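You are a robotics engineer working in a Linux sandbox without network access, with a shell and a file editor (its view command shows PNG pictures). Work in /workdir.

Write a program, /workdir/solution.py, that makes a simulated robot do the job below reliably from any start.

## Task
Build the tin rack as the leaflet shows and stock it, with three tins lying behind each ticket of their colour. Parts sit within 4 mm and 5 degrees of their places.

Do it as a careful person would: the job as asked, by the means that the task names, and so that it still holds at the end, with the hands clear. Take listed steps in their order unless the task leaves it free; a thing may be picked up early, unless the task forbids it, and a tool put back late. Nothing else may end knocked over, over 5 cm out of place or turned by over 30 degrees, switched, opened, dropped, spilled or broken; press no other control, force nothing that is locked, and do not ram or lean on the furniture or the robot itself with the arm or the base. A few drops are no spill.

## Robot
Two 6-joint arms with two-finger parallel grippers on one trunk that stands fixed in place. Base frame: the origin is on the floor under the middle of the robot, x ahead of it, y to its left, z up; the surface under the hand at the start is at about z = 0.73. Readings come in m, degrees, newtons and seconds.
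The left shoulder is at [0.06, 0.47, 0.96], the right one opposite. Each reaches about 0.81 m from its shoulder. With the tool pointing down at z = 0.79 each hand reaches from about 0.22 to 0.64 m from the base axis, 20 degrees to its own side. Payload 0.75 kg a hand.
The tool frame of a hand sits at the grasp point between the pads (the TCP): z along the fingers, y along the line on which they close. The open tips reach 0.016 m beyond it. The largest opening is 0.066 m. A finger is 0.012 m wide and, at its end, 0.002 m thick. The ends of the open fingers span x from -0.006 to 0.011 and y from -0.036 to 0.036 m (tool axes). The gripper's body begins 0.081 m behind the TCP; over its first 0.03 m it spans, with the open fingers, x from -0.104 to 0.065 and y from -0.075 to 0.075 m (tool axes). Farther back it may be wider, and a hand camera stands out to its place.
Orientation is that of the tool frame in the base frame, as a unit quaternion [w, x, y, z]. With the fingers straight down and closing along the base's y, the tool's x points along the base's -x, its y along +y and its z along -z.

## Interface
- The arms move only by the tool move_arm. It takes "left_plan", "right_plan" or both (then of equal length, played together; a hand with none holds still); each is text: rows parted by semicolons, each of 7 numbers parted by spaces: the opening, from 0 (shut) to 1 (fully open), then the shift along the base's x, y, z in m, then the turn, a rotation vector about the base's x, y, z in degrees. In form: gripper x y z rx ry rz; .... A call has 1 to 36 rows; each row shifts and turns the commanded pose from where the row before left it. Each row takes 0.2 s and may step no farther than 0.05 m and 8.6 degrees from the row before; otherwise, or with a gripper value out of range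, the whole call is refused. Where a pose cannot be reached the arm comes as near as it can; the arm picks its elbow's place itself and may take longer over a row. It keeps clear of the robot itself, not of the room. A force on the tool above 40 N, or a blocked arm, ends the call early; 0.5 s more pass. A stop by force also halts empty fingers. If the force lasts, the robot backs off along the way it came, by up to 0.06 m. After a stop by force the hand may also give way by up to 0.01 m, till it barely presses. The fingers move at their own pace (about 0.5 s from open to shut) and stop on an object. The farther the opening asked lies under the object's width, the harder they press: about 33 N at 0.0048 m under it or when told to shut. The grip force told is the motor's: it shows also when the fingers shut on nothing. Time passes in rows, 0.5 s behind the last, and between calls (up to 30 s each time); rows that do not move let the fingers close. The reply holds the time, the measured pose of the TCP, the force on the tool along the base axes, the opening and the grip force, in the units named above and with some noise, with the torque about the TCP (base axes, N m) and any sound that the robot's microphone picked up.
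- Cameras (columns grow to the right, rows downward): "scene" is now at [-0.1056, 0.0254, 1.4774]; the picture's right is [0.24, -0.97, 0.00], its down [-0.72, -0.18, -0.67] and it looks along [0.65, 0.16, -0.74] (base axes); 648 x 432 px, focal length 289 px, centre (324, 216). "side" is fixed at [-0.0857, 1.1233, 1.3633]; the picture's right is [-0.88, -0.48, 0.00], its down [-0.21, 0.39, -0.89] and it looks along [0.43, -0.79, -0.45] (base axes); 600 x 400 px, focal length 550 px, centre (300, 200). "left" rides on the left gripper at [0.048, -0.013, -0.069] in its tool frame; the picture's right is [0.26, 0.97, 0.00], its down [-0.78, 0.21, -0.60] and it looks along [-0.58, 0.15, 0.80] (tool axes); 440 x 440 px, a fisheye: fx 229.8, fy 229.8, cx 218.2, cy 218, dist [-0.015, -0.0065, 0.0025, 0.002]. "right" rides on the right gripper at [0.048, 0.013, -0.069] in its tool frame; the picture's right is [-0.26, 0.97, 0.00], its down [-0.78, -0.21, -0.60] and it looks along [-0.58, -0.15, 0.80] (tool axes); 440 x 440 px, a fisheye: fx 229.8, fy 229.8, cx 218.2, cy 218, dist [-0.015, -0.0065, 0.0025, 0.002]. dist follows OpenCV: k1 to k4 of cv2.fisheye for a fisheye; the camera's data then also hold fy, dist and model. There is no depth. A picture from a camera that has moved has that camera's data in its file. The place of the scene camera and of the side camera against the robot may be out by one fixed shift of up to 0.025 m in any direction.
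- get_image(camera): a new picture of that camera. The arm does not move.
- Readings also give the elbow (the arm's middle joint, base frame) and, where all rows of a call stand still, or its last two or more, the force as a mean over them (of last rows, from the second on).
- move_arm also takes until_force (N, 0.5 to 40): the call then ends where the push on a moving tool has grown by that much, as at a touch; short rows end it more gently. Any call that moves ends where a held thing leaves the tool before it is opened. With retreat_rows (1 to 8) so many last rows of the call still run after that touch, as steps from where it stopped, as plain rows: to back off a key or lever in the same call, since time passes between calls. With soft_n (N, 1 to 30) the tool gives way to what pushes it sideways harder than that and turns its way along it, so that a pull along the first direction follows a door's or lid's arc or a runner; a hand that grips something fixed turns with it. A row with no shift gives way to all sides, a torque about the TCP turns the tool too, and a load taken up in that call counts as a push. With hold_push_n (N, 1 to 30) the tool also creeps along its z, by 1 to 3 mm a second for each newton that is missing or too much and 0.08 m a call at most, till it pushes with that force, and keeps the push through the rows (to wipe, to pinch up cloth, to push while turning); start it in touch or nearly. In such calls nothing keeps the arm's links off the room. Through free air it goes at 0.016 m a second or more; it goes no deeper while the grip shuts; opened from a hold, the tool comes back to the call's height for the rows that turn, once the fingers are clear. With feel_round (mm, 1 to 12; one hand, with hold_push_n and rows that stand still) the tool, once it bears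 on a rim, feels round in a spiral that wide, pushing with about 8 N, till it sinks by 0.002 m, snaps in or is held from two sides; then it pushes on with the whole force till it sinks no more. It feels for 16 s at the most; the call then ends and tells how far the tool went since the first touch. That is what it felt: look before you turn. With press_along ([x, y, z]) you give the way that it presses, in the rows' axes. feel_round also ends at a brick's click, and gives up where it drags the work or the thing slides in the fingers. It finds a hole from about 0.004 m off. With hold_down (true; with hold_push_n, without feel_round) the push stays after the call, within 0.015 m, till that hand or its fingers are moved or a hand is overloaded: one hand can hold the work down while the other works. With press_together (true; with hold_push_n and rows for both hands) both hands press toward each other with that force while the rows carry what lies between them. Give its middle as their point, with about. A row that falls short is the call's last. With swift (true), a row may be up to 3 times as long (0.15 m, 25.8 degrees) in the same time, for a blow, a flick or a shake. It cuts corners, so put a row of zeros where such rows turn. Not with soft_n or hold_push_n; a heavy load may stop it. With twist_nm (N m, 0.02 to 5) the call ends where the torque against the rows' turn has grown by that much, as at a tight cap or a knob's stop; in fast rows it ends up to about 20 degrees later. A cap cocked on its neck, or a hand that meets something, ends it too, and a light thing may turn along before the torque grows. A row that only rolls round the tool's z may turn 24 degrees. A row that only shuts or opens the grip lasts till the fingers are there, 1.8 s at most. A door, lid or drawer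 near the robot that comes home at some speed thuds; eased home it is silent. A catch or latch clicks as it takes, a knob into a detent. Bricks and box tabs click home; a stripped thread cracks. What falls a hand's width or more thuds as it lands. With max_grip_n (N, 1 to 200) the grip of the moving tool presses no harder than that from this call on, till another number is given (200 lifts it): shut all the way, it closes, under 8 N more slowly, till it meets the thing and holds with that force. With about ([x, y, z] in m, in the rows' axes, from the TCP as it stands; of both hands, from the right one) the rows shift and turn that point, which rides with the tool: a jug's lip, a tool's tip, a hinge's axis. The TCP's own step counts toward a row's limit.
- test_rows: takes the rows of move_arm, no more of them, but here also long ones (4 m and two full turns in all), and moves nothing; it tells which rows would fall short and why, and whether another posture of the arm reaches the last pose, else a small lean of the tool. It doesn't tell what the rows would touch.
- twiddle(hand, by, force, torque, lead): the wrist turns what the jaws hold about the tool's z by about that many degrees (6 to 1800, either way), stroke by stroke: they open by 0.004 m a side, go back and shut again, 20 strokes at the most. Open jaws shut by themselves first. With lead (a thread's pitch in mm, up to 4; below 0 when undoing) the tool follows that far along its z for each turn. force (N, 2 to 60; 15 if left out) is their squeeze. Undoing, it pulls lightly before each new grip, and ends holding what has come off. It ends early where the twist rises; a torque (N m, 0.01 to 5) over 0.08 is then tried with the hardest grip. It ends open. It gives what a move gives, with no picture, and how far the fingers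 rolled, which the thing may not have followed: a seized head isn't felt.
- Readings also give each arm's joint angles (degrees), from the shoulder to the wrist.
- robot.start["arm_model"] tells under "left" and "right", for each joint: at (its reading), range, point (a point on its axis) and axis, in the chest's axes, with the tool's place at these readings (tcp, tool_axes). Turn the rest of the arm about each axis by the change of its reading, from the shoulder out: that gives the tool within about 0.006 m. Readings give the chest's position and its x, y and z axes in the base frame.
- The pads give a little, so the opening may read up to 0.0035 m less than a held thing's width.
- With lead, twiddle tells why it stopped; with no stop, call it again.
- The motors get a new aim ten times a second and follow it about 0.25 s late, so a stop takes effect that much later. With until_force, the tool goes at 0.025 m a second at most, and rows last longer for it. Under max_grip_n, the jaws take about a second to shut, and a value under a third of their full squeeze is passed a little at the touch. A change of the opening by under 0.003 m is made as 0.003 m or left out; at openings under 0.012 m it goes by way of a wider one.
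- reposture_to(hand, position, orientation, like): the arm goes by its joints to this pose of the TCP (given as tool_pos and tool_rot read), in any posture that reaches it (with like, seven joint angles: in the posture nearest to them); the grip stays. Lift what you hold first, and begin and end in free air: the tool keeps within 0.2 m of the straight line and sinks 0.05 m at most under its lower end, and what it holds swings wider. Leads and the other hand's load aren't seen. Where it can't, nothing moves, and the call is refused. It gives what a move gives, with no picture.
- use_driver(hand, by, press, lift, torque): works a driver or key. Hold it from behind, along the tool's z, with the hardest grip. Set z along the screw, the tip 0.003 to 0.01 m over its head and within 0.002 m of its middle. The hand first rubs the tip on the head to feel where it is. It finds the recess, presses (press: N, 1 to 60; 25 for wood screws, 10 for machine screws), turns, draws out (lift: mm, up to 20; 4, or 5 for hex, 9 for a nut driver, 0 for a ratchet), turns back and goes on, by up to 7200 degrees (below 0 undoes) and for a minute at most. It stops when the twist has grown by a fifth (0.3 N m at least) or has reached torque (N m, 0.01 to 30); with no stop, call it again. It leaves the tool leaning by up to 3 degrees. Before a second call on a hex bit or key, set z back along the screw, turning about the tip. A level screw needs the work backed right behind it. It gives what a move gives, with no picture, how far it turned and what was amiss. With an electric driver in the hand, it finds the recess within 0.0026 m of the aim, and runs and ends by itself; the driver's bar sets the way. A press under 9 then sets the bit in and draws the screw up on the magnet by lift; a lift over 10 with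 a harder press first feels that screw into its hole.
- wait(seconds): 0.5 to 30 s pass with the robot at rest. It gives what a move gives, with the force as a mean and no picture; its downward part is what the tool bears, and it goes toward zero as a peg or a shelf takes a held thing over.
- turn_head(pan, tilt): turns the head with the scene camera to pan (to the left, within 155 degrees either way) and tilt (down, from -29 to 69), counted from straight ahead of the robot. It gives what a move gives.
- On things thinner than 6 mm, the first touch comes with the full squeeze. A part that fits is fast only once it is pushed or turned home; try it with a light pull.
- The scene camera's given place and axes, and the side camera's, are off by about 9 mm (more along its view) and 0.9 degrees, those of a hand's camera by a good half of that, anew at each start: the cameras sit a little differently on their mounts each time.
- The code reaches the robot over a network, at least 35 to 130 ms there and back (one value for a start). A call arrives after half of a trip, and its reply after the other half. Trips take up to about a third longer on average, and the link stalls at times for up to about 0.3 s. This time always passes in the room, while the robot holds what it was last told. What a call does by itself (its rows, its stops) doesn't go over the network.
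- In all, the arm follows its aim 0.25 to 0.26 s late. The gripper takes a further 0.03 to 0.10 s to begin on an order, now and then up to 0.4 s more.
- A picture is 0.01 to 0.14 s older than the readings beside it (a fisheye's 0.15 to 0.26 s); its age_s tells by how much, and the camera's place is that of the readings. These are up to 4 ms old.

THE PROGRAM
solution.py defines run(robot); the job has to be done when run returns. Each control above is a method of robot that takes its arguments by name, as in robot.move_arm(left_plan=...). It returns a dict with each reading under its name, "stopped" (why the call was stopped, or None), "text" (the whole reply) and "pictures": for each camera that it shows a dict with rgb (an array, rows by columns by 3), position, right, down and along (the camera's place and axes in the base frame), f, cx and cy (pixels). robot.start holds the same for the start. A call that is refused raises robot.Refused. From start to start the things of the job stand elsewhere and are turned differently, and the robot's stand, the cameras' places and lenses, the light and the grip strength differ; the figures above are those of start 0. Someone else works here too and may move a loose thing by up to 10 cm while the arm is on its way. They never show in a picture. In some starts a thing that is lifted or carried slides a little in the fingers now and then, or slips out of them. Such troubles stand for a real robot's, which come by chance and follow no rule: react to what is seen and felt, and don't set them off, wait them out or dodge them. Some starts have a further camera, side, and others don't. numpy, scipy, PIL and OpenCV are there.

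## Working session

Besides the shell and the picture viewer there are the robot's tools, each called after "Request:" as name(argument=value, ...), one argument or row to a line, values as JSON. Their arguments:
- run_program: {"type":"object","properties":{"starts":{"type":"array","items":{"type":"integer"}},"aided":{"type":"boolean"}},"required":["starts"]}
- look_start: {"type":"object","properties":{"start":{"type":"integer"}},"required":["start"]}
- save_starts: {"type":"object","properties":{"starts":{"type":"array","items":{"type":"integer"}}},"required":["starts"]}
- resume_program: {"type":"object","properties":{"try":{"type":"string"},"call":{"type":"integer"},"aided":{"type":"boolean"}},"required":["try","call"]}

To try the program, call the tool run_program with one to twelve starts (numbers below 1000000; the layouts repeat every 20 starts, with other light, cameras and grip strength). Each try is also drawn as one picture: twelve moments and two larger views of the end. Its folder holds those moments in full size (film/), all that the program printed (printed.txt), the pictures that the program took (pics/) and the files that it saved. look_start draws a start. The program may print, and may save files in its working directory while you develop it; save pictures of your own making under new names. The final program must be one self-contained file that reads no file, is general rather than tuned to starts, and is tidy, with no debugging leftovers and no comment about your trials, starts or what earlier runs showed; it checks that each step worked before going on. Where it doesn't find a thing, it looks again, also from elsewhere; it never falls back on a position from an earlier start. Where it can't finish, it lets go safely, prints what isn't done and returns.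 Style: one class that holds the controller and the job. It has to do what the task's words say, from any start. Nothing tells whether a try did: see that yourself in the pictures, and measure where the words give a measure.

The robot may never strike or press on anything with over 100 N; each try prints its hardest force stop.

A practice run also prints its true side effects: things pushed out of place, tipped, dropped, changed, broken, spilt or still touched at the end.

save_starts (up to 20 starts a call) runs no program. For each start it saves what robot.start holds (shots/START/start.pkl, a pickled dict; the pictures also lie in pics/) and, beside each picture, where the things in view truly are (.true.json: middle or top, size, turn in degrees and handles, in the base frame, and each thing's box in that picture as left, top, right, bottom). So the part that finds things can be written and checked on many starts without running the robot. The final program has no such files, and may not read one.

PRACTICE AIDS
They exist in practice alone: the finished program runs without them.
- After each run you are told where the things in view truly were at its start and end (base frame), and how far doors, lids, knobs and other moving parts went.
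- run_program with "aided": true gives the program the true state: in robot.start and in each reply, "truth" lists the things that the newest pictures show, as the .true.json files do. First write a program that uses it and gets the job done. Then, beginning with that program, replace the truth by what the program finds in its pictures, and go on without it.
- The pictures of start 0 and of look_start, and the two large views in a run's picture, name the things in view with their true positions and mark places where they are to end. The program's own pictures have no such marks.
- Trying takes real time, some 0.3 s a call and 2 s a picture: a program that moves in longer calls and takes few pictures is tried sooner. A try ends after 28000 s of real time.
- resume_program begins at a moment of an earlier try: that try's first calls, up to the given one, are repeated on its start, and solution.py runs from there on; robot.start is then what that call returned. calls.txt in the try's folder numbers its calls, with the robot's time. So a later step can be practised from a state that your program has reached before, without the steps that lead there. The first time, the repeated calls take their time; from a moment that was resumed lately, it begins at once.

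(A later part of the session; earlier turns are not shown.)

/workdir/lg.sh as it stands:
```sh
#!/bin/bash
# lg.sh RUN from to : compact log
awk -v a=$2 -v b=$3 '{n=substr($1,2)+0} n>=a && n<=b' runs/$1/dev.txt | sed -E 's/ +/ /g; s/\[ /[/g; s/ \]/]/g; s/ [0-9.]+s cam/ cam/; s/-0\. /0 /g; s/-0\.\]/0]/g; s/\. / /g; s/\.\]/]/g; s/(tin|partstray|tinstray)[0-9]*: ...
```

```bash
cd /workdir && ./lg.sh 012_start55 241 262 210; echo; ./lg.sh 012_start42 227 246 210; echo;  ./lg.sh 012_start57 93 99 210
```

```text
[241 490] look left cam [0 0 -0.3][0 0 0.1] base:40/0.95 ticket7:22/0.91 ticket 7[0 0 0.2][0.1 0.1 0] 
[241 490] PLACE left ticket 7 u-0.2 y0.0 z30.8 p-0.0
[242 495] l move [407 42 861] err [0.3 -0.2 -1.7] [0 -0.1 -0.1] F [-1.7 2.1 1.2] gap 0.8 off [0.6 -0.3 42.6][0 -0.1 -0.1]
[243 495] look left cam [-0.3 -0.2 0.3][0.2 -0.1 0] base:91/0.79 ticket7:21/0.48 ticket 7[0.1 -0.1 0.1][-0.1 -0.3 0] off [0.4 -0.2 42.8][-0.1 0 -0.2]
[244 502] r move [253 30 915] err [-1.3 -0.4 -0.1] [0.2 0 -0.1] F [-1.2 -10.1 0.7] gap 65.9 
[245 504] l move [405 42 841] err [-0.9 0.7 -1.3] [0.1 0.1 0.1] F [-2.9 3.1 1.3] gap 0.8 off [-1 0.6 22.7][0.1 0.1 0.1]
[246 504] look right cam [0.1 0.2 0.6][0 0.1 -0.1] base:143/0.96 ticket7:20/0.95 ticket 7[0.6 0 0.5][0 0.2 0] off [-1 0 23.2][0.3 0.1 0.1]
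[247 504] look left cam [0.1 -0.1 -0.2][0 0 0] base:84/0.87 ticket7:22/0.82 ticket 7[-0.1 0 0.2][0 -0.1 0] off [-1 0.1 23.2][0.3 0.1 0]
[248 507] l touch [406 43 826] err [1.1 -1.6 1.4] [-0.5 -0.3 0] F [0.4 -0.5 1.3] gap 0.8 off [-0.7 0.4 8.4][0.1 0.3 0]
[249 509] l touch [406 42 819] err [1.9 -2.1 8.3] [-0.6 -0.6 -0.1] F [-2 2.4 10.7] gap 0.8 off [0.2 0.1 1.2][0 0 -0.1]
[250 510] l touch [406 42 819] err [-0.1 0 0.3] [0 0.1 0.1] F [1.1 -1.5 0.8] gap 0.8 
[252 513] l move [406 43 873] err [-0.7 1 -0.9] [0.2 0.2 0.1] F [0 -0.1 -3.8] gap 10.7 
[253 513] look right cam [0 0 0.1][0 0 0] base:142/0.94 ticket7:13/0.77 ticket 7[-0.3 -0.4 -0.8][0.1 0.3 -0.1] base[-0.1 0.1 0][0 0 0] off [-0.2 0.4 0.4][0.3 -0.1 -0.2]
[254 513] look left cam [0.1 -0.3 0.3][0 0 0] base:101/0.76 ticket7:22/0.68 ticket 7[0.4 -4.5 2.2][1.4 0.1 0] off [-4.7 0 2.6][0.4 -1.5 -0.2]
[254 513] TAKE left ticket 7 u0.0 y0.0 z30.0 p0.0 roll 0
[255 516] l move [400 42 876] err [0.2 0.5 0.6] [0.2 0 -0.2] F [8.9 -11.1 -1.1] gap 17.8 
[256 516] look left cam [0.1 0 0.1][0.1 0 0.1] base:100/0.72 ticket7:19/0.79 ticket 7[-5.2 1.2 -0.1][0.2 0 0.9] 
[257 519] l move [402 47 821] err [-0.2 -0.6 0.2] [0 -0.1 -0.2] F [0.5 -1.3 2.4] gap 17.8 
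[258 520] took gap 0.8 force 34 u-0.6 y0.0 z29.9 p0.1
[259 522] l touch [404 48 853] err [0 0.4 -2.2] [0.3 0.1 -0.2] F [-0.1 -0.3 -4.2] gap 0.8 
[260 522] look left cam [0 0.1 0.2][0 0 0] base:94/0.83 ticket7:20/0.80 ticket 7[2.2 -0.5 -0.4][-0.6 -0.3 0.2] 
[260 522] PLACE left ticket 7 u-2.7 y0.2 z30.3 p-0.3
[261 524] l move [406 45 860] err [-0.8 0.2 -1.9] [0.2 -0.2 -0.1] F [-7.6 10.6 -0.4] gap 0.8 off [-0.7 0.3 42.1][0.2 -0.2 -0.1]
[262 524] look left cam [0 -0.1 0][0 0 0] base:97/0.79 ticket7:22/0.64 ticket 7[-0.6 -0.1 -0.4][-0.1 0.7 0] off [-0.9 0.8 41.6][0.9 -0.1 -0.2]

[227 437] look right cam [0 0.2 0.4][0.1 -0.1 0] base:104/0.81 header21:24/0.58 header 21[-0.1 -0.1 -0.1][-0.2 0.2 0.2] 
[227 437] PLACE left header 21 u-19.6 y0.0 z37.0 p30.3f
[228 442] l move [614 184 904] err [0 -0.2 -1] [0.1 0 0.2] F [-15.5 4 -0.4] gap 4.8 off [0 -0.4 64.4][0.1 -0.1 0.2]
[229 442] look left cam [0.3 -0.9 -0.4][0.1 0 -0.1] base:37/0.86 header21:69/0.81 header 21[-1.3 0.1 0.5][0.2 0 0] off [0.5 0.2 64.6][0.2 -0.3 0.1]
[230 449] r move [507 49 967] err [0.1 -1.2 -0.1] [-0.4 0 0.2] F [-7.1 -12 -0.8] gap 66.0 
[231 450] l move [613 183 886] err [-0.4 -0.6 0.9] [-0.2 -0.1 -0.1] F [1.3 -0.9 1.9] gap 4.8 off [-0.4 -0.8 46.5][-0.2 -0.1 -0.1]
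[232 450] look right cam [0.2 -0.2 0][0 0 0] base:35/0.66 header21:173/0.75 header 21[0.6 -0.1 -0.9][-0.1 0.1 0] off [-0.7 -1.4 45.5][-0.2 0 -0.1]
[233 450] look left cam [0.1 -0.2 -0.1][0.1 0 0] base:37/0.89 header21:70/0.80 header 21[-0.1 0 0.1][0.1 -0.1 0] off [-0.4 -1.3 45.4][-0.2 -0.2 -0.1]
[234 453] l touch [612 183 869] err [-0.3 -1.4 -0.1] [-0.2 -0.1 -0.3] F [0.1 0 2.6] gap 4.8 off [-2.5 -0.1 28.4][0.2 0.5 -0.3]
[235 455] l touch [612 184 851] err [0 -1.2 -0.6] [-0.2 -0.1 -0.1] F [-8.1 3.2 0.1] gap 4.8 off [-2.3 0.1 10.4][0.2 0.6 -0.1]
[236 457] l touch [613 184 839] err [1.4 -1.4 5.9] [-0.6 -0.5 -0.1] F [-7.8 2.7 5.3] gap 4.8 off [-0.7 -0.4 -0.9][-0.2 0.2 -0.1]
[237 458] l touch [613 183 839] err [-0.7 -0.3 0.2] [0.1 0.2 -0.1] F [-5.3 0.8 0] gap 4.8 
[239 461] l move [613 196 891] err [0 -0.1 0.1] [0 0.1 0.1] F [1.6 -0.7 -4.7] gap 14.8 
[240 461] look right cam [0.1 0 0.1][0 0 0] base:35/0.69 header21:189/0.90 header 21[0.3 -1.1 0.4][-0.5 0.1 0] base[-0.4 0.3 0][0 0 -0.1] off [-1.8 -0.7 -0.5][-0.1 0.7 -0.2]
[241 461] look left cam [0 -0.1 0.1][0 0 -0.1] base:41/0.93 header21:51/0.90 header 21[-0.3 -1.9 -0.6][-1.1 0.1 -0.2] base[0.1 -0.1 0][0 0 0.1] off [-3.8 -0.4 -1.1][0 1.8 -0.3]
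[241 461] TAKE left header 21 u-20.0 y0.0 z38.5 p30.0f roll 0
[242 463] l move [610 196 891] err [-0.6 -0.9 -1] [-0.1 0.1 0.1] F [-14.4 3.8 -0.6] gap 22.0 
[243 463] look left cam [0.1 0 -0.3][0 0 0.1] base:47/0.89 header21:55/0.87 header 21[-0.7 -0.2 -0.2][-0.3 0 0] 
[244 466] l move [611 186 841] err [0.3 0.4 0.8] [0.1 -0.1 -0.1] F [1.1 0.3 2.5] gap 22.0 
[245 467] took gap 4.8 force 33 u-20.3 y0.0 z38.8 p30.2f
[246 468] l touch [612 187 885] err [0 1.5 -0.8] [0.2 0.1 0.2] F [2.6 -0.8 -4.7] gap 4.8 

[93 206] l touch [499 33 779] err [0.7 -1.6 1.9] [-0.2 -0.3 0.1] F [0.4 -0.8 0.9] gap 50.2 off [-1.4 0.4 7][0.3 0.3 0.2]
[94 207] l touch [499 31 772] err [1.3 -2.8 7.6] [-0.5 -0.5 -0.1] F [5.9 -6.1 6.9] gap 50.0 off [-0.9 -0.9 0.7][0 0.1 -0.1]
[95 209] l touch [499 31 773] err [-0.2 0 0.3] [0.1 0.1 0] F [0.9 -0.3 -0.9] gap 50.0 
[97 212] l move [493 31 825] err [0.3 1.4 -1.3] [0.3 0.3 0.2] F [2.2 -2.3 -4.4] gap 59.0 
[98 212] look right cam [0 0 -0.1][0 0 0] base:199/0.91 ramp4:77/0.75 ramp 4[-2.5 -0.4 1][0.7 -0.8 -0.8] base[-0.1 -0.1 0][0 0 0.1] off [-3.4 -1.2 1.7][0.7 -0.7 -0.9]
[99 212] look left cam [-0.1 -0.4 -0.2][0.1 -0.1 0] base:108/0.94 ramp4:83/0.80 ramp 4[-0.1 0.7 -0.4][-0.3 0.3 0.6] base[0 0 0][0 0 0] off [-3.5 -0.5 1.4][0.4 -0.4 -0.3]
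[99 212] DONE ramp 4 [0 0 0][0 0 0] 38s
[99 212] MARK bring divider 22 to y=-121
[99 212] TAKE right divider 22 u15.0 y0.0 z51.6 p15.0 roll 0
```

```bash
cd /workdir && ls && wc -l src/*.py && cat build.sh && cat src/80_job.py src/90_run.py
```

```text
a_fam.py
a_fr2.py
a_fr3.py
a_fr4.py
a_fric.py
a_grip.py
a_joint.py
a_jump.py
a_keep.py
a_kit.py
a_lag.py
a_m.py
a_ortho.py
a_pre.py
a_rim.py
a_show.py
a_stat.py
a_top.py
a_tr.py
a_tray.py
build.sh
dev.py
dev.txt
eng.py
fake.py
fit_base.pkl
fit_cams.pkl
fit_left.pkl
fit_right.pkl
kin.py
lg.sh
lib.py
lib0.py
m_base.py
m_kin.py
m_kin2.py
m_left.py
m_right.py
ortho.py
pics
runs
shapes0.py
shots
show.py
showm.py
solution.py
src
start0
t_acq.py
t_col.py
t_fake.py
t_find.py
t_lay.py
t_mount.py
t_plan.py
t_replay.py
t_scene.py
t_stand.py
t_z.py
tools.py
truth.py
v
vis0.py
   160 src/10_geometry.py
   267 src/20_shapes.py
   220 src/30_vision.py
   220 src/40_estimate.py
   273 src/50_look.py
   245 src/60_motion.py
   121 src/65_find.py
    87 src/70_plan.py
   342 src/80_job.py
    10 src/90_run.py
    93 src/x_dev.py
    51 src/x_drift.py
    12 src/x_full.py
    87 src/x_show.py
    10 src/x_survey.py
  2198 total
#!/bin/bash
# build.sh [extra dev files]: lib.py = all but run(); solution.py = lib + extras (or the final file with none)
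cd /workdir; cat src/[1-8]*.py src/x_dev.py > lib.py
if [ $# = 0 ]; then cat src/[1-9]*.py > solution.py; else cat lib.py "$@" > solution.py; fi
python -c "import ast;ast.parse(open('solution.py').read())"

    # ------------------------------------------------------------ handling

    def feels(self, hand, name):
        """Whether the gap between the shut fingers is that of the thing."""
        width = self.things[name].shape.width
        return max(width - 4.5, 0.25) < self.arms[hand].gap / MM < width + 2.5

    def sees(self, camera, name):
        """Looks at a thing; false if it should show and does not. One that lies free has to show plainly."""
        view = self.look(camera, name)
        count, share = view.matches[name]
        return count < 12 or (share >= 0.25 if self.holder(name) else share * self.coloured(view, name) >= 0.55)

    def take(self, hand, name, grasp, roll, waiting, symmetry=np.eye(4)):
        """Goes to a thing by way of a waiting pose, looks, and shuts the fingers on it."""
        thing, hold = self.things[name], symmetry @ rolled(grasp, roll)
        if not self.travel(hand, waiting(self.pose(name) @ hold), thing.shape.opening * MM):
            return False
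        expected = self.frames[name].local
        seen = self.sees(hand, name)
        strayed = np.linalg.norm(apply(inv(expected) @ self.frames[name].local, thing.shape.middle) - thing.shape.middle)
        if not seen or (strayed > 8 * MM and not (thing.searches or self.holder(name))):
            thing.doubtful = not self.holder(name)
            return False
        tool = self.pose(name) @ hold
        if self.glide(hand, blend(waiting(tool), tool, 0.3), tool, pace=0.5):
            self.grip(hand, 0)
            if self.feels(hand, name):
                self.hang(name, hand, symmetry)
                pads, askew = shift(*apply(grasp, PAD)), abs(roll) * (1.0 if thing.kind == "ramp" else 0.2)
                self.assume(name, inv(grasp), spread(0.3, (0.6 + askew, 0, 0.6 + 0.1 * abs(roll))), (1, 3, 5), pads)
                self.loosen(name, spread((0.6, 0, 0.6), (0, 0.6, 0)), pads)
                self.arms[hand].held = name
                return True
        self.grip(hand, thing.shape.opening * MM)
        self.glide(hand, waiting(tool))
        thing.doubtful = not self.holder(name)
        return False

    def pick(self, name, seat):
        """Lifts a thing by the hand and the grasp that get it to its seat most easily; after misses, by others."""
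        thing, support = self.things[name], self.frames[name].parent
        loads = solids(self.thing_pieces((name, "base", *KIT)))
        if clearance(apply(raised(self.pose(name), 15 * MM), thing.shape.skin), loads) < -2.5 * MM:
            raise RuntimeError(f"something lies on the {thing.kind}")
        onward = self.costs_to_go(name, seat, 2)
        rated = {hand: self.pick_costs(hand, name) for hand in HANDS}
        costs = np.array([rated[hand][0] + onward[hand] for hand in HANDS])
        costs += self.random.random(costs.shape) * max(thing.searches - 1, 0)
        if not np.isfinite(costs.min()):
            raise RuntimeError(f"no hand can bring the {thing.kind} to its place")
        side, number = np.unravel_index(costs.argmin(), costs.shape)
        hand, roll = HANDS[side], self.pick_ways(name)[rated[HANDS[side]][1][number]][1]
        if self.take(hand, name, self.grasps[thing.kind].poses[number], roll, approach):
            thing.origin = self.pose(name)
            self.glide(hand, raised(self.pose(hand), thing.shape.lift * MM), touching=True)
            if support:
                self.loosen(support, NUDGE)
            self.inspect(name, [hand])

    def lose(self, hand, name):
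        """Takes note that a thing has left the fingers, and lifts the hand off it."""
        self.hang(name, None)
        self.arms[hand].held, self.things[name].doubtful = None, True
        self.glide(hand, raised(self.pose(hand), 0.04))

    def hand_over(self, giver, name, costs):
        """Passes the held thing to the other hand, which takes it by the cheapest grasp that can be met."""
        taker, shape, grasps = OTHER[giver], self.things[name].shape, self.grasps[self.things[name].kind]
        for k in np.argsort(costs)[:min(12, np.isfinite(costs).sum())]:
            for meeting in self.meetings(giver, shape.turnover @ grasps.poses[k]):
                if not (self.travel(giver, meeting @ inv(self.frames[name].local)) and self.inspect(name, [giver])):
                    return
                if self.take(taker, name, grasps.poses[k], 0, lambda T: T @ shift(z=-BACK_OFF), shape.turnover):
                    self.arms[giver].held = None
                    self.grip(giver, shape.opening * MM)
                    self.glide(giver, self.pose(giver) @ shift(z=-BACK_OFF))
                    self.loosen(name, spread((1, 0, 1), (0, 1, 0)), self.pads_on(taker, name))
                    self.look(giver, name)
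                return
        raise RuntimeError(f"the hands cannot pass the {self.things[name].kind} between them")

    def watch(self, hand, name, stations):
        """Puts the free hand where its camera best sees the base and the other hand's load at the first station."""
        other, shape = OTHER[hand], self.things[name].shape
        working = [self.solve(other, tool) for tool in stations]
        pieces = sum((self.arm_pieces(other, joints, FULL_GAP) for joints in working), [])
        pieces += [(name, shape, tool @ self.frames[name].local) for tool in stations]
        obstacles = solids(pieces + self.thing_pieces() + [("room", ROOM, np.eye(4))])
        target = apply(stations[0] @ self.frames[name].local, shape.middle)
        points, angles = self.moving_skin(hand, FULL_GAP), {side: arm.angles for side, arm in self.arms.items()}
        self.arms[other].angles = working[0] - self.arms[other].error
        views = []
        for wish in cuboid(range(-180, 180, 20), (12, 25, 40), (0.15, 0.2, 0.26, 0.33)):
            tool = self.viewpoint(hand, target, *wish, 18)
            joints = self.solve(hand, tool)
            if self.strain(hand, joints) < 0.6 and self.room_at(hand, joints, points, obstacles) >= NEAR:
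                self.arms[hand].angles = joints - self.arms[hand].error
                owners = self.sample(self.views[hand], [name, "base"], 9).groups // 1000
                views.append((np.sum(owners == 0) * np.sqrt(min(np.sum(owners == 1), 120)), tool))
        for side, arm in self.arms.items():
            arm.angles = angles[side]
        views.sort(key=lambda view: -view[0])
        return any(self.travel(hand, tool, FULL_GAP, False) for score, tool in views[:4] if score > 0)

    def offset(self, name, seat):
        """How far a thing is from a seat, as a shift and a turn in the base's axes."""
        return difference(seat, inv(self.pose("base")) @ self.pose(name))

    def above(self, name, way, height, x=0.0, y=0.0):
        """The tool's pose when the held thing is so many mm above and beside a pose on the base."""
        return self.pose("base") @ shift(x * MM, y * MM, height * MM) @ way @ inv(self.frames[name].local)

    def inspect(self, name, cameras):
        """Looks how a held thing lies in the fingers now."""
        hand = self.holder(name)
        self.loosen(name, SLIDE + WOBBLE, self.pads_on(hand, name))
        return self.feels(hand, name) and all([self.sees(camera, name) for camera in cameras])

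    def lower(self, hand, name, way, ledges, cameras):
        """Presses the held thing down past the ledges, circling where it catches; tells whether it is down."""
        caught = 0
        while caught < 4:
            height = self.offset(name, way)[2] / MM
            level = min(height, max([0] + [ledge for ledge in ledges if ledge < height + 2.5]))
            if level == 0 and self.things[name].kind == "tin":
                self.glide(hand, self.above(name, way, 0), pace=0.3, touching=True)
            else:
                circle = [self.above(name, way, level, (0.5 + caught) * np.cos(angle), (0.5 + caught) * np.sin(angle))
                          for angle in np.arange(9) * np.pi / 3 if caught]
                self.press(hand, self.above(name, way, level), *circle)
            self.loosen("base", spread((0.7, 0.7, 0), (0, 0, 0.2)))
            reached = self.offset(name, way)[2] / MM
            if not self.feels(hand, name):
                return False
            if reached < 2.5 + 3.5 * (self.things[name].kind == "tin"):
                return True
            caught = caught + 1 if reached > level - 3 else 0
            if caught and not self.inspect(name, cameras):
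                return False
        return False

    def place(self, hand, name, seat, way):
        """Lowers the held thing to a pose on the base, under both hands' cameras, and lets go."""
        shape, other = self.things[name].shape, OTHER[hand]
        drop = ramp_top(seat[0, 3] / MM) - ramp_top(way[0, 3] / MM) + (way[2, 3] - seat[2, 3]) / MM
        ledges = [ledge - drop for ledge in shape.ledges]
        if not (self.travel(hand, self.above(name, way, ledges[0] + 30)) and self.inspect(name, [hand])):
            return
        stations = [self.above(name, way, height) for height in (ledges[0] + 8, 0, ledges[0] + 30)]
        cameras = [other, hand] if self.watch(other, name, stations + [approach(stations[1])]) else [hand]
        if not (self.glide(hand, *(self.above(name, way, ledges[0] + height) for height in (22, 10)), pace=0.4)
                and self.inspect(name, cameras)):
            return
        if not self.lower(hand, name, way, ledges, cameras):
            if self.feels(hand, name):
                self.glide(hand, raised(self.pose(hand), (ledges[0] + 20) * MM - self.offset(name, way)[2]),
                           touching=True)
            return
        self.let_go(hand, name, "base")
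        if self.things[name].kind == "tin":
            self.assume(name, seat, spread((1.5, 3, 1), (0, 1, 1.5)))
        else:
            self.loosen(name, spread(1.5, 1))
        matches = [self.look(camera, name).matches[name] for camera in cameras]
        self.things[name].doubtful = not any(count >= 12 and share >= 0.55 for count, share in matches)

    def let_go(self, hand, name, support):
        shape, tool = self.things[name].shape, self.pose(hand)
        self.hang(name, support)
        self.arms[hand].held = None
        self.glide(hand, tool, touching=True)
        self.grip(hand, (shape.width + RELEASE) * MM)
        self.glide(hand, approach(tool))

    def carry_on(self, hand, name, seat):
        """Seats the held thing, or passes it to the other hand if that is the better one for it."""
        grasps = self.grasps[self.things[name].kind]
        own, choice = self.place_costs(hand, name, seat, inv(self.frames[name].local)[None])
        index = np.argmin([np.linalg.norm(difference(G, inv(self.frames[name].local)) / spread(10, 10))
                           for G in grasps.poses])
        costs = np.where(grasps.apart[index], self.costs_to_go(name, seat, 1)[OTHER[hand]] + grasps.costs, np.inf)
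        if own[0] + grasps.costs[index] > HANDOVER + costs.min() + 0.5:
            self.hand_over(hand, name, costs)
        elif np.isfinite(own[0]):
            self.place(hand, name, seat, inv(self.pose("base")) @ self.place_ways(name, seat)[choice[0]][0])
        else:
            raise RuntimeError(f"the {self.things[name].kind} is held so that it cannot be seated")

    def sits(self, name, seat):
        limits = spread(8, (8, 180, 8)) if self.things[name].kind == "tin" else spread(3.5, 4)
        return (abs(self.offset(name, seat)) < limits).all()

    def bring(self, name, seat):
        """Takes a thing through whatever steps it still needs until it is seen in its seat."""
        thing = self.things[name]
        for _ in range(16):
            hand = self.holder(name)
            lost = [other for other in ("base", self.frames[name].parent, name)
                    if other in self.things and self.things[other].doubtful]
            if hand and not self.feels(hand, name):
                self.lose(hand, name)
            elif lost:
                guesses = [thing.origin, self.pose("base") @ seat] if lost[0] == name else []
                if not self.find_again(lost[0], *guesses):
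                    raise RuntimeError(f"the {self.things[lost[0]].kind} is not to be found")
            elif hand:
                self.carry_on(hand, name, seat)
            elif self.sits(name, seat):
                self.hang(name, "base")
                if thing.kind != "tin":
                    self.assume(name, seat, spread(0.5, 0.5))
                self.seated[name] = seat
                return
            else:
                self.pick(name, seat)
        raise RuntimeError(f"the {thing.kind} would not go into its place")

    def put_down(self, hand):
        """Sets what a hand holds on a free part of the table, upright if it can; else on whatever is below it."""
        name = self.arms[hand].held
        shape, hanging = self.things[name].shape, shift(*-self.middle(name)) @ self.pose(name)
        hanging = raised(hanging, -apply(hanging, shape.skin)[:, 2].min())
        things = solids(self.thing_pieces([name]))
        places = shift(*self.random.uniform((0.32, -0.62, TABLE), (0.72, 0.62, TABLE), (400, 3)).T)
        places = places @ turn(2, self.random.uniform(-np.pi, np.pi, len(places)))
        ways = [(T @ rest, 0, cost) for rest, cost in ((shape.rests[0], 0.0), (hanging, 5.0)) for T in places
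                if clearance(apply(T @ rest, shape.skin), things) > 15 * MM]
        grasp = inv(self.frames[name].local)
        if ways:
            costs, choice = self.rate(hand, name, ways, grasp[None], 0.05, (shape.width + RELEASE) * MM)
            if np.isfinite(costs[0]):
                self.travel(hand, raised(ways[choice[0]][0] @ grasp, 0.05))
        tools = raised(self.pose(hand), -np.arange(0, 0.8, 0.002))
        room = clearance(apply(tools, self.moving_skin(hand, self.arms[hand].gap)), self.obstacles(hand))
        self.glide(hand, tools[np.argmax(room < MM)], pace=0.3, touching=True)
        self.let_go(hand, name, None)

    # ------------------------------------------------------------ the job

    def best_stand(self):
        """Where, close to its place, the base would best stand for a hand to seat the header at its back."""
        frame, start = self.frames["base"], self.pose("base")
        header = next(name for name, thing in self.things.items() if thing.kind == "header")
        picks = {hand: self.pick_costs(hand, header)[0] for hand in HANDS}
        others, stands = solids(self.thing_pieces(["base"])), []
        for x, y, yaw in product((0, -20, -38), (0, -8, 8), (0, -4, 4, -8, 8)):
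            frame.local, effort = start @ at(x, y, 0, yaw), np.linalg.norm((x / 60, y / 40, yaw / 12))
            if not effort or clearance(apply(frame.local, SHAPES["base"].skin), others) > 12 * MM:
                onward = self.costs_to_go(header, seats("header")[0], 2)
                stands.append((min((picks[hand] + onward[hand]).min() for hand in HANDS) + effort + (effort > 0),
                               frame.local))
        frame.local = start
        return min(stands, key=lambda stand: stand[0])[1]

    def draw_nearer(self):
        """Slides the base a little by the front wall of its middle pocket, if its back is hard to reach."""
        start, goal, opening = self.pose("base"), self.best_stand(), 36 * MM
        if np.allclose(start, goal):
            return
        grasps = np.array([hand_pose((-0.116, 0, 0.008), yaw, pitch) @ shift(z=-0.016)
                           for yaw in (90, -90) for pitch in range(-45, 46, 15)])
        costs = np.array([sum(self.rate(hand, "base", [(T, 0, 0.0)], grasps, 0.05, opening)[0] for T in (start, goal))
                          + grasps[:, 2, 2] for hand in HANDS])
        side, number = np.unravel_index(costs.argmin(), costs.shape)
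        hand, grasp = HANDS[side], grasps[number]
        if np.isfinite(costs.min()) and self.travel(hand, approach(start @ grasp), opening):
            self.look(hand)
            if self.glide(hand, self.pose("base") @ grasp, pace=0.4):
                self.grip(hand, 0)
                move = inv(start) @ goal if 10 * MM < self.arms[hand].gap < 20 * MM else np.eye(4)
                self.glide(hand, self.pose("base") @ move @ grasp, pace=0.15, touching=True)
                self.assume("base", self.pose(hand) @ inv(grasp), spread(3, 2.5), (0, 1, 5))
                self.grip(hand, opening)
            self.glide(hand, approach(self.pose(hand)))
            self.look_over("base")

    def fill(self, kind, places, colour=None):
        """Brings things of a kind and colour to those of the places that are still empty."""
        while True:
            empty = [seat for seat in places if not any(np.allclose(seat, T) for T in self.seated.values())]
            if not empty:
                return
            for name, thing in self.things.items():
                if thing.doubtful and thing.searches < 3:
                    self.find_again(name)
            names = [name for name, thing in self.things.items() if thing.kind == kind and name not in self.seated
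                     and colour in (None, self.colour(name))]
            if not names:
                raise RuntimeError(f"no {kind} is left for an empty place")
            placed = [(name, seat) for name in names for seat in empty if self.sits(name, seat)]
            _, name, number = self.match_up(names, empty)[0]
            self.bring(*(placed[0] if placed else (name, empty[number])))

    def look_over(self, name):
        """Looks at the base or a tray with each hand from two sides; tells the best match of each thing on it."""
        best = {}
        for hand, azimuth in product(HANDS, (-45, 0)):
            if self.view_from(hand, name, azimuth, 50, 0.26):
                for other, (count, share) in self.views[hand].matches.items():
                    if count >= 12:
                        best[other] = max(best.get(other, 0), share)
        return best

    def check_rack(self):
        """Looks whether all that was seated still is; what is not, counts as not done again."""
        for name in self.seated:
            self.loosen(name, spread(0.7, 0.5))
        shares = self.look_over("base")
        amiss = [name for name, seat in self.seated.items() if shares.get(name, 1) < 0.4 or not self.sits(name, seat)]
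        for name in amiss:
            self.things[name].doubtful = True
            del self.seated[name]
        return not amiss

    def steps(self):
        """The leaflet's steps, as the kind of thing, its places and its colour."""
        steps = [(kind, seats(kind), None) for kind in ("ramp", "divider", "header")]
        steps += [("ticket", [seat], colour) for colour, seat in zip(LANES, seats("ticket"))][::-1]
        return steps + [("tin", [tin_seat(colour, row)], colour) for row in range(3) for colour in LANES]

    def work(self):
        self.survey()
        self.draw_nearer()
        for _ in range(3):
            for step in self.steps():
                self.fill(*step)
            if self.check_rack():
                return

    def leave(self):
        """Puts down what the hands hold, takes them clear, and prints what is not done."""
        for hand, arm in self.arms.items():
            if arm.held:
                self.put_down(hand)
        for hand in HANDS:
            self.park(hand)
        for kind, places, colour in self.steps():
            missing = sum(not any(np.allclose(seat, T) for T in self.seated.values()) for seat in places)
            if missing:
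                print(f"Not done: {missing} x {colour + ' ' if colour else ''}{kind}")


def run(robot):
    builder = RackBuilder(robot)
    try:
        builder.work()
    except (RuntimeError, robot.Refused) as trouble:
        print(f"Stopped: {trouble}")
    finally:
        builder.leave()
```

```bash
cd /workdir && cat src/60_motion.py src/70_plan.py
```

```text
    # ------------------------------------------------------------ moving

    def solve(self, hand, tool):
        """The true joint angles that put the tool at a pose."""
        return inverse(self.arms[hand].shoulder, tool @ inv(self.frames[hand].local))[0]

    def strain(self, hand, joints):
        """A cost for coming near the joints' limits; infinite beyond them."""
        angles = joints - self.arms[hand].error
        room = np.minimum(angles - JOINT_LOW, JOINT_HIGH - angles) / DEG
        room[..., 2] = np.minimum(room[..., 2], joints[..., 2] / DEG - 20)
        cost = (np.maximum(1 - room / (10, 5, 20, 30, 20, 25), 0) ** 2).sum(-1)
        cost += 2 * np.maximum(1 - room[..., 2] / 8, 0) ** 2
        return np.where(room.min(-1) > 0, cost, np.inf)

    def lag_causes(self, hand, angles, direction):
        """For each joint, the size of each of the causes that make it trail its command."""
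        arm, load = self.arms[hand], np.zeros(6)
        if arm.held:
            shape = self.things[arm.held].shape
            middle = apply(self.frames[arm.held].local, shape.middle)
            load = shape.weight * rise(arm.shoulder, angles, middle)
        lever = rise(arm.shoulder, angles, (0, 0, -0.11))
        return np.c_[np.ones(6), lever, load, direction, direction * abs(lever)]

    def command(self, hand, angles, direction):
        """The pose to ask for so that joints which turn in these directions get to the angles."""
        arm = self.arms[hand]
        return forward(arm.shoulder, angles + np.sum(arm.lag * self.lag_causes(hand, angles, direction), 1))

    def learn_lag(self, hand, causes, miss, trusted):
        """A step of recursive least squares for the trusted joints."""
        arm = self.arms[hand]
        gain = np.einsum("jab,jb->ja", arm.lag_doubt, causes) * trusted[:, None]
        total = np.sum(gain * causes, 1, keepdims=True) + STICK_SLIP ** 2
        arm.lag = arm.lag + gain / total * np.clip(miss, -DEG, DEG)[:, None]
        arm.lag_doubt = arm.lag_doubt - gain[:, None] * (gain / total)[:, :, None] + np.diag(LAG_DOUBT ** 2) / 300

    def set_aim(self, hand, *tools):
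        """Goes by the robot's own means to the first pose that it accepts, so that the commanded pose is known."""
        arm = self.arms[hand]
        for tool in tools:
            quaternion = np.roll(Rotation.from_matrix(tool[:3, :3]).as_quat(), 1)
            posture = np.insert(inverse(arm.shoulder, tool)[0] * arm.signs / DEG, 2, 0)
            try:
                self.take_reply(self.robot.reposture_to(hand=hand, position=tool[:3, 3].tolist(),
                                                        orientation=quaternion.tolist(), like=posture.tolist()))
            except self.robot.Refused:
                continue
            arm.aim = tool
            return
        arm.aim = self.read_pose(hand)

    def regain_aim(self, hand):
        """After a move that ended early, commands the arm to where it is, or else a little higher."""
        arm = self.arms[hand]
        self.set_aim(hand, *(self.command(hand, arm.angles - (0, up * DEG, 0, 0, 0, 0), np.zeros(6)) for up in (0, 3, 10)))

    def send(self, hand, aims):
        """Sends commanded poses as rows, rounded as the robot rounds them; tells whether all of them ran."""
        arm, rows, ends, units = self.arms[hand], [], [], spread(1000, 1)
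        for aim in aims:
            step = difference(arm.aim, aim) / units
            for left in range(int(max(np.linalg.norm(step[:3]) / 0.049, np.linalg.norm(step[3:]) / 8.5)) + 1, 0, -1):
                step = difference(arm.aim, aim) / units / left
                step = np.r_[step[:3].round(4), step[3:].round(2)]
                rows.append(" ".join(f"{value:.4f}" for value in (arm.opening / FULL_GAP, *step)))
                arm.aim = moved(arm.aim, step * units)
                ends.append(arm.aim)
        for first in range(0, len(rows), 36):
            self.take_reply(self.robot.move_arm(**{hand + "_plan": ";".join(rows[first:first + 36])}))
            astray = np.linalg.norm(difference(ends[first:first + 36][-1], self.read_pose(hand)) / spread(45, 9)) > 1
            if self.reply["stopped"] or astray:
                self.regain_aim(hand)
                return False
        return True

    def drive(self, hand, path, pace=1.0, touching=False):
        """Follows a path of true joint angles, leading each joint by what it will trail."""
        arm = self.arms[hand]
        path = np.vstack([self.joints(hand), *path]) - arm.error
        tools = forward(arm.shoulder, path)
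        steps = np.array([difference(a, b) for a, b in zip(tools, tools[1:])])
        effort = np.max([np.linalg.norm(steps[:, :3], axis=1) / 0.036, np.linalg.norm(steps[:, 3:], axis=1) / (7 * DEG),
                         abs(np.diff(path, axis=0)).max(1) / (7 * DEG)], axis=0) / pace
        effort = np.r_[0, np.cumsum(effort + 1e-6)]
        speeds = np.r_[0.5, np.ones(int(effort[-1])), 0.55, 0.25]
        marks = np.cumsum(speeds) / speeds.sum() * effort[-1]
        goals = np.stack([np.interp(marks, effort, path[:, j]) for j in range(6)], 1)
        aims, reached, run = [], path[0], np.zeros(6)
        for goal in goals:
            moving = abs(goal - reached) > 0.1 * DEG
            run = np.where(moving, goal - reached + run * (run * (goal - reached) > 0), run)
            reached = np.where(moving, goal, reached)
            aims.append(self.command(hand, goal, np.sign(run)))
        if not self.send(hand, aims + aims[-1:]):
            return False
        miss = goals[-1] - arm.angles
        if abs(miss).max() > 3 * DEG:
            self.regain_aim(hand)
            return False
        if not touching:
            self.learn_lag(hand, self.lag_causes(hand, goals[-1], np.sign(run)), miss, abs(run) > 0.5 * DEG)
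        return True

    def line(self, hand, start, *poses):
        """The joint angles along straight lines from a start through the poses."""
        path = []
        for before, after in zip((start, *poses), poses):
            count = int(np.linalg.norm(difference(before, after) / spread(6, 3))) + 1
            path += [self.solve(hand, blend(before, after, k / count)) for k in range(1, count + 1)]
        return path

    def glide(self, hand, *poses, pace=0.6, touching=False):
        return self.drive(hand, self.line(hand, self.pose(hand), *poses), pace, touching)

    def press(self, hand, tool, *onward):
        """Goes to a pose and on through others, pushing straight down: each joint is asked beyond by what it gives."""
        arm = self.arms[hand]
        path = self.line(hand, self.pose(hand), tool)
        lever = rise(arm.shoulder, path[-1], PAD)
        push = -PUSH * LAG[:, 2] * lever / (LAG[:, 2] @ lever ** 2)
        path += [joints + push for joints in path[-1:] + self.line(hand, tool, *onward)]
        return self.drive(hand, path, 0.06 if onward else 0.2, touching=True)

    def grip(self, hand, gap):
        self.arms[hand].opening = min(gap, FULL_GAP)
        self.send(hand, [self.arms[hand].aim])

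    def obstacles(self, hand, without=(), other_arm=True):
        pieces = self.thing_pieces((self.arms[hand].held, *without)) + [("room", ROOM, np.eye(4))]
        return solids(pieces + (self.arm_pieces(OTHER[hand]) if other_arm else []))

    def moving_skin(self, hand, gap):
        """The points of a hand and of what it holds, in the tool's frame."""
        pieces, held = self.hand_pieces(hand, np.eye(4), gap), self.arms[hand].held
        if held:
            pieces.append((held, self.things[held].shape, self.frames[held].local))
        return skin(pieces)

    def room_at(self, hand, joints, points, obstacles):
        frames = links(self.arms[hand].shoulder, joints)
        return min(clearance(apply(frames[5], points), obstacles),
                   clearance(apply(frames[2], FOREARM_LINK.skin), obstacles))

    def find_path(self, hand, goal):
        """Joint angles from here to the goal that keep clear of everything, or None."""
        arm, start = self.arms[hand], self.joints(hand)
        points, obstacles = self.moving_skin(hand, max(arm.gap, arm.opening)), self.obstacles(hand)
        low, high = (f([start, goal, limit + arm.error], 0) for f, limit in ((np.min, JOINT_LOW), (np.max, JOINT_HIGH)))
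        known = {}

        def room(q):
            if q.tobytes() not in known:
                reachable = np.allclose(q, np.clip(q, low, high), atol=0.1 * DEG)
                known[q.tobytes()] = self.room_at(hand, q, points, obstacles) if reachable else -np.inf
            return known[q.tobytes()]

        def between(a, b):
            count = int(abs((b - a) * (2, 2, 1.5, 1, 1, 1)).max() / (5 * DEG)) + 1
            return [a + (b - a) * k / count for k in range(1, count)] + [b]

        def ways_out(end):
            """Poses above or behind an end, reached without coming nearer to anything."""
            tool = forward(arm.shoulder, end)
            poses = [raised(tool, up) @ shift(z=-back) for up, back in ((0.04, 0), (0.09, 0), (0, 0.05), (0.05, 0.08))]
            ways = [inverse(arm.shoulder, T)[0] for T in poses] + [
                end + np.array([0, -a, b, 0, a - b, 0]) * DEG for a, b in ((8, 0), (16, 4), (28, 14), (45, 35))]
            least = min(22 * MM, room(end) - 2.5 * MM)
            return [end] + [q for q in ways if all(room(via) > least for via in between(end, q))]

        def free(route):
            """Between its ways out, a route gains room as it leaves either of them."""
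            vias = [q for a, b in zip(route[1:-2], route[2:-1]) for q in between(a, b)]
            return all(room(vias[k]) > min(22 * MM, *(room(end) - 1.5 * MM + 0.06 * np.linalg.norm(vias[k] - end)
                                                      for end in (route[1], route[-2])))
                       for k in self.random.permutation(len(vias)))

        routes = [(start, a, b, goal) for a, b in product(ways_out(start), ways_out(goal))]
        for k in self.random.integers(len(routes), size=150):
            middle = (start + goal) / 2 + ((0, -15, 5, 0, 0, 0) + self.random.standard_normal(6) * 18) * DEG
            routes.append((start, routes[k][1], middle, routes[k][2], goal))
        routes.sort(key=lambda route: np.linalg.norm(np.diff(route, axis=0) * (2, 2, 2, 1, 1, 0.6), axis=1).sum())
        route = next(filter(free, routes), None)
        return route and [q for a, b in zip(route, route[1:]) for q in between(a, b)]

    def travel(self, hand, tool, opening=None, make_way=True):
        """Goes to a pose round all obstacles; the other hand makes way if it is free to."""
        arm, other = self.arms[hand], OTHER[hand]
        if opening is not None:
            arm.opening = opening
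        goal = self.solve(hand, tool)
        may_park = make_way and not self.arms[other].held
        if may_park and self.room_at(hand, goal, self.moving_skin(hand, arm.opening),
                                     solids(self.arm_pieces(other))) < NEAR:
            self.park(other)
        path = self.find_path(hand, goal)
        if path is None and may_park and self.park(other):
            path = self.find_path(hand, goal)
        return path is not None and self.drive(hand, path, 0.85 if arm.held else 1.0)

    def rest_pose(self, hand):
        side = np.sign(self.arms[hand].shoulder[1])
        return hand_pose((0.36, 0.52 * side, 1.02), 10 * side)

    def park(self, hand):
        tool = self.rest_pose(hand)
        there = np.linalg.norm(difference(tool, self.pose(hand)) / spread(30, 10)) < 1
        return there or self.travel(hand, tool, make_way=False)

    def viewpoint(self, hand, target, azimuth, elevation, distance, aim):
        """The tool pose whose camera sees a point from that way, `aim` degrees off the fingers' line."""
        R = hand_pose((0, 0, 0), azimuth, 90 - elevation - aim)
        sight = R[:3, :3] @ (-np.sin(aim * DEG), 0, np.cos(aim * DEG))
        return shift(*(target - distance * sight - R[:3, :3] @ self.arms[hand].mount[:3, 3])) @ R

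    def visit(self, hand, target, wishes, make_way=True):
        """Takes the camera to the first of the wished (azimuth, elevation, distance, aim) that it can reach."""
        points, obstacles = self.moving_skin(hand, FULL_GAP), self.obstacles(hand, other_arm=not make_way)
        for wish in wishes:
            tool = self.viewpoint(hand, target, *wish)
            joints = self.solve(hand, tool)
            if (self.strain(hand, joints) < 0.6 and self.room_at(hand, joints, points, obstacles) >= NEAR
                    and self.travel(hand, tool, FULL_GAP, make_way)):
                return True
        return False

    def view_from(self, hand, name, azimuth, elevation, distance):
        """Looks at a thing from about this way, if the hand gets there; the right hand mirrors the azimuth."""
        side = np.sign(self.arms[hand].shoulder[1])
        wishes = [(side * (azimuth + swing), elevation + tilt, distance + back, 22)
                  for back in (0, 0.04, 0.08) for tilt in (0, -10, 10) for swing in (0, -15, 15, -30, 30)]
        return self.visit(hand, self.pose(name)[:3, 3], wishes) and self.look(hand)

    def survey(self):
        """Finds everything, then lets each hand look at the base and its tray from several sides."""
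        for hand in HANDS:
            self.set_aim(hand, self.rest_pose(hand))
        self.find_kit()
        for hand in HANDS:
            tray = max(KIT, key=lambda name: self.arms[hand].shoulder[1] * self.pose(name)[1, 3])
            for wish in (("base", -45, 55, 0.3), ("base", -100, 45, 0.24), ("base", 0, 45, 0.24),
                         (tray, -5, 50, 0.27), (tray, 70, 65, 0.27)):
                self.view_from(hand, *wish)

    # ------------------------------------------------------------ planning

    def rate(self, hand, name, ways, grasps, height, opening):
        """The cost of each grasp of a thing, by the best of the (pose, roll, cost) ways; and that way's number."""
        poses, rolls, costs = map(np.array, zip(*ways))
        tools = poses[:, None] @ rolled(grasps[None], rolls[:, None])
        stations = (tools, approach(tools), raised(tools, height))
        costs = costs[:, None] + np.max([self.strain(hand, self.solve(hand, T)) for T in stations], 0)
        obstacles = self.obstacles(hand, (name,), other_arm=False)
        pieces = self.hand_pieces(hand, np.eye(4), opening)
        slack = 2.5 * MM * (len(grasps) == 1)
        parts = ((skin(pieces[:2]), 1.5 * MM - slack, 5 * MM), (skin(pieces[2:]), 6 * MM - slack, 18 * MM))
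        best, choice = np.full(len(grasps), np.inf), np.zeros(len(grasps), int)
        columns = np.arange(len(grasps))
        for rows in np.argsort(costs, 0):
            total = costs[rows, columns]
            for points, least, ample in parts:
                tried = total < best
                if tried.any():
                    room = clearance(apply(tools[rows, columns][tried], points), obstacles)
                    total[tried] += np.where(room > least, np.maximum((ample - room) / (ample - least), 0) ** 2, np.inf)
            choice, best = np.where(total < best, rows, choice), np.minimum(total, best)
        return best, choice

    def pick_ways(self, name):
        return [(self.pose(name), roll, cost) for roll, cost in self.things[name].shape.rolls.items()]

    def pick_costs(self, hand, name):
        shape, grasps = self.things[name].shape, self.grasps[self.things[name].kind]
        costs, choice = self.rate(hand, name, self.pick_ways(name), grasps.poses, shape.lift * MM, shape.opening * MM)
        return costs + grasps.costs, choice

    def place_ways(self, name, seat):
        """A part has one pose in the rack; a tin is let go a little behind its place, turned any way."""
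        T = self.pose("base") @ seat
        if self.things[name].kind != "tin":
            return [(T, 0, 0.0)]
        return [(T @ at(0, back, ramp_top(back) - ramp_top(0) + height) @ turn(0, roll * DEG), 0,
                 cost + height / 12 + abs(back - 20) / 30)
                for back in (-4, 4, 12, 20, 28) for height in (2, 8, 16, 24)
                for roll, cost in SHAPES["tin"].rolls.items() if roll >= -10]

    def place_costs(self, hand, name, seat, grasps):
        shape = self.things[name].shape
        return self.rate(hand, name, self.place_ways(name, seat), grasps, (shape.ledges[0] + 30) * MM,
                         (shape.width + RELEASE) * MM)

    def costs_to_go(self, name, seat, handovers):
        """For each hand and grasp, the cost of getting the thing into its seat with so many handovers at most."""
        grasps = self.grasps[self.things[name].kind]
        costs = {hand: self.place_costs(hand, name, seat, grasps.poses)[0] + grasps.costs for hand in HANDS}
        for _ in range(handovers):
            costs = {hand: np.minimum(costs[hand], HANDOVER + np.where(grasps.apart, costs[OTHER[hand]] + grasps.costs,
                                                                       np.inf).min(1)) for hand in HANDS}
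        return costs

    def match_up(self, names, seats):
        """The cheapest pairing of like things with seats, as (cost, name, seat), the cheapest to pick first."""
        picks = [{hand: self.pick_costs(hand, name)[0] for hand in HANDS} for name in names]
        onward = [self.costs_to_go(names[0], seat, 2) for seat in seats]
        costs = np.array([[min(1e3, *((pick[hand] + rest[hand]).min() for hand in HANDS)) for rest in onward]
                          for pick in picks])
        pairs = sorted(zip(*linear_sum_assignment(costs)), key=lambda pair: min(map(np.min, picks[pair[0]].values())))
        return [(costs[i, j], names[i], j) for i, j in pairs]

    def meetings(self, giver, grasp):
        """Poses of the held thing at which the other hand can take it by a grasp, the easiest first."""
        taker, name = OTHER[giver], self.arms[giver].held
        own = inv(self.frames[name].local)
        poses = shift(*self.random.uniform((0.32, -0.12, 0.88), (0.48, 0.12, 1.02), (20000, 3)).T)
        poses[:, :3, :3] = Rotation.from_quat(self.random.standard_normal((len(poses), 4))).as_matrix()
        costs = 3 * poses[:, 2, 3]
        for hand, G in ((giver, own), (taker, grasp)):
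            joints = self.solve(hand, poses @ G)
            costs += self.strain(hand, joints) + self.strain(hand, self.solve(hand, poses @ G @ shift(z=-BACK_OFF)))
            costs += 0.4 * (poses @ G)[:, 2, 2] + 0.04 * ((joints - self.joints(hand)) ** 2).sum(1)
        opening = self.things[name].shape.opening * MM
        room = self.obstacles(giver, other_arm=False)
        for k in np.argsort(costs)[:min(25, np.isfinite(costs).sum())]:
            giving, taking = ([self.arm_pieces(hand, self.solve(hand, poses[k] @ G @ shift(z=-back)), opening)
                               for back in (0, BACK_OFF)] for hand, G in ((giver, own), (taker, grasp)))
            points = skin([piece for pieces in giving + taking for piece in pieces[:5]]
                          + [(name, self.things[name].shape, poses[k])])
            if (clearance(points, room) >= NEAR and clearance(skin(sum(giving, [])), solids(sum(taking, []))) > 3 * MM
                    and clearance(skin(giving[0][4:]), solids(taking[0][4:])) >= NEAR):
                yield poses[k]
```

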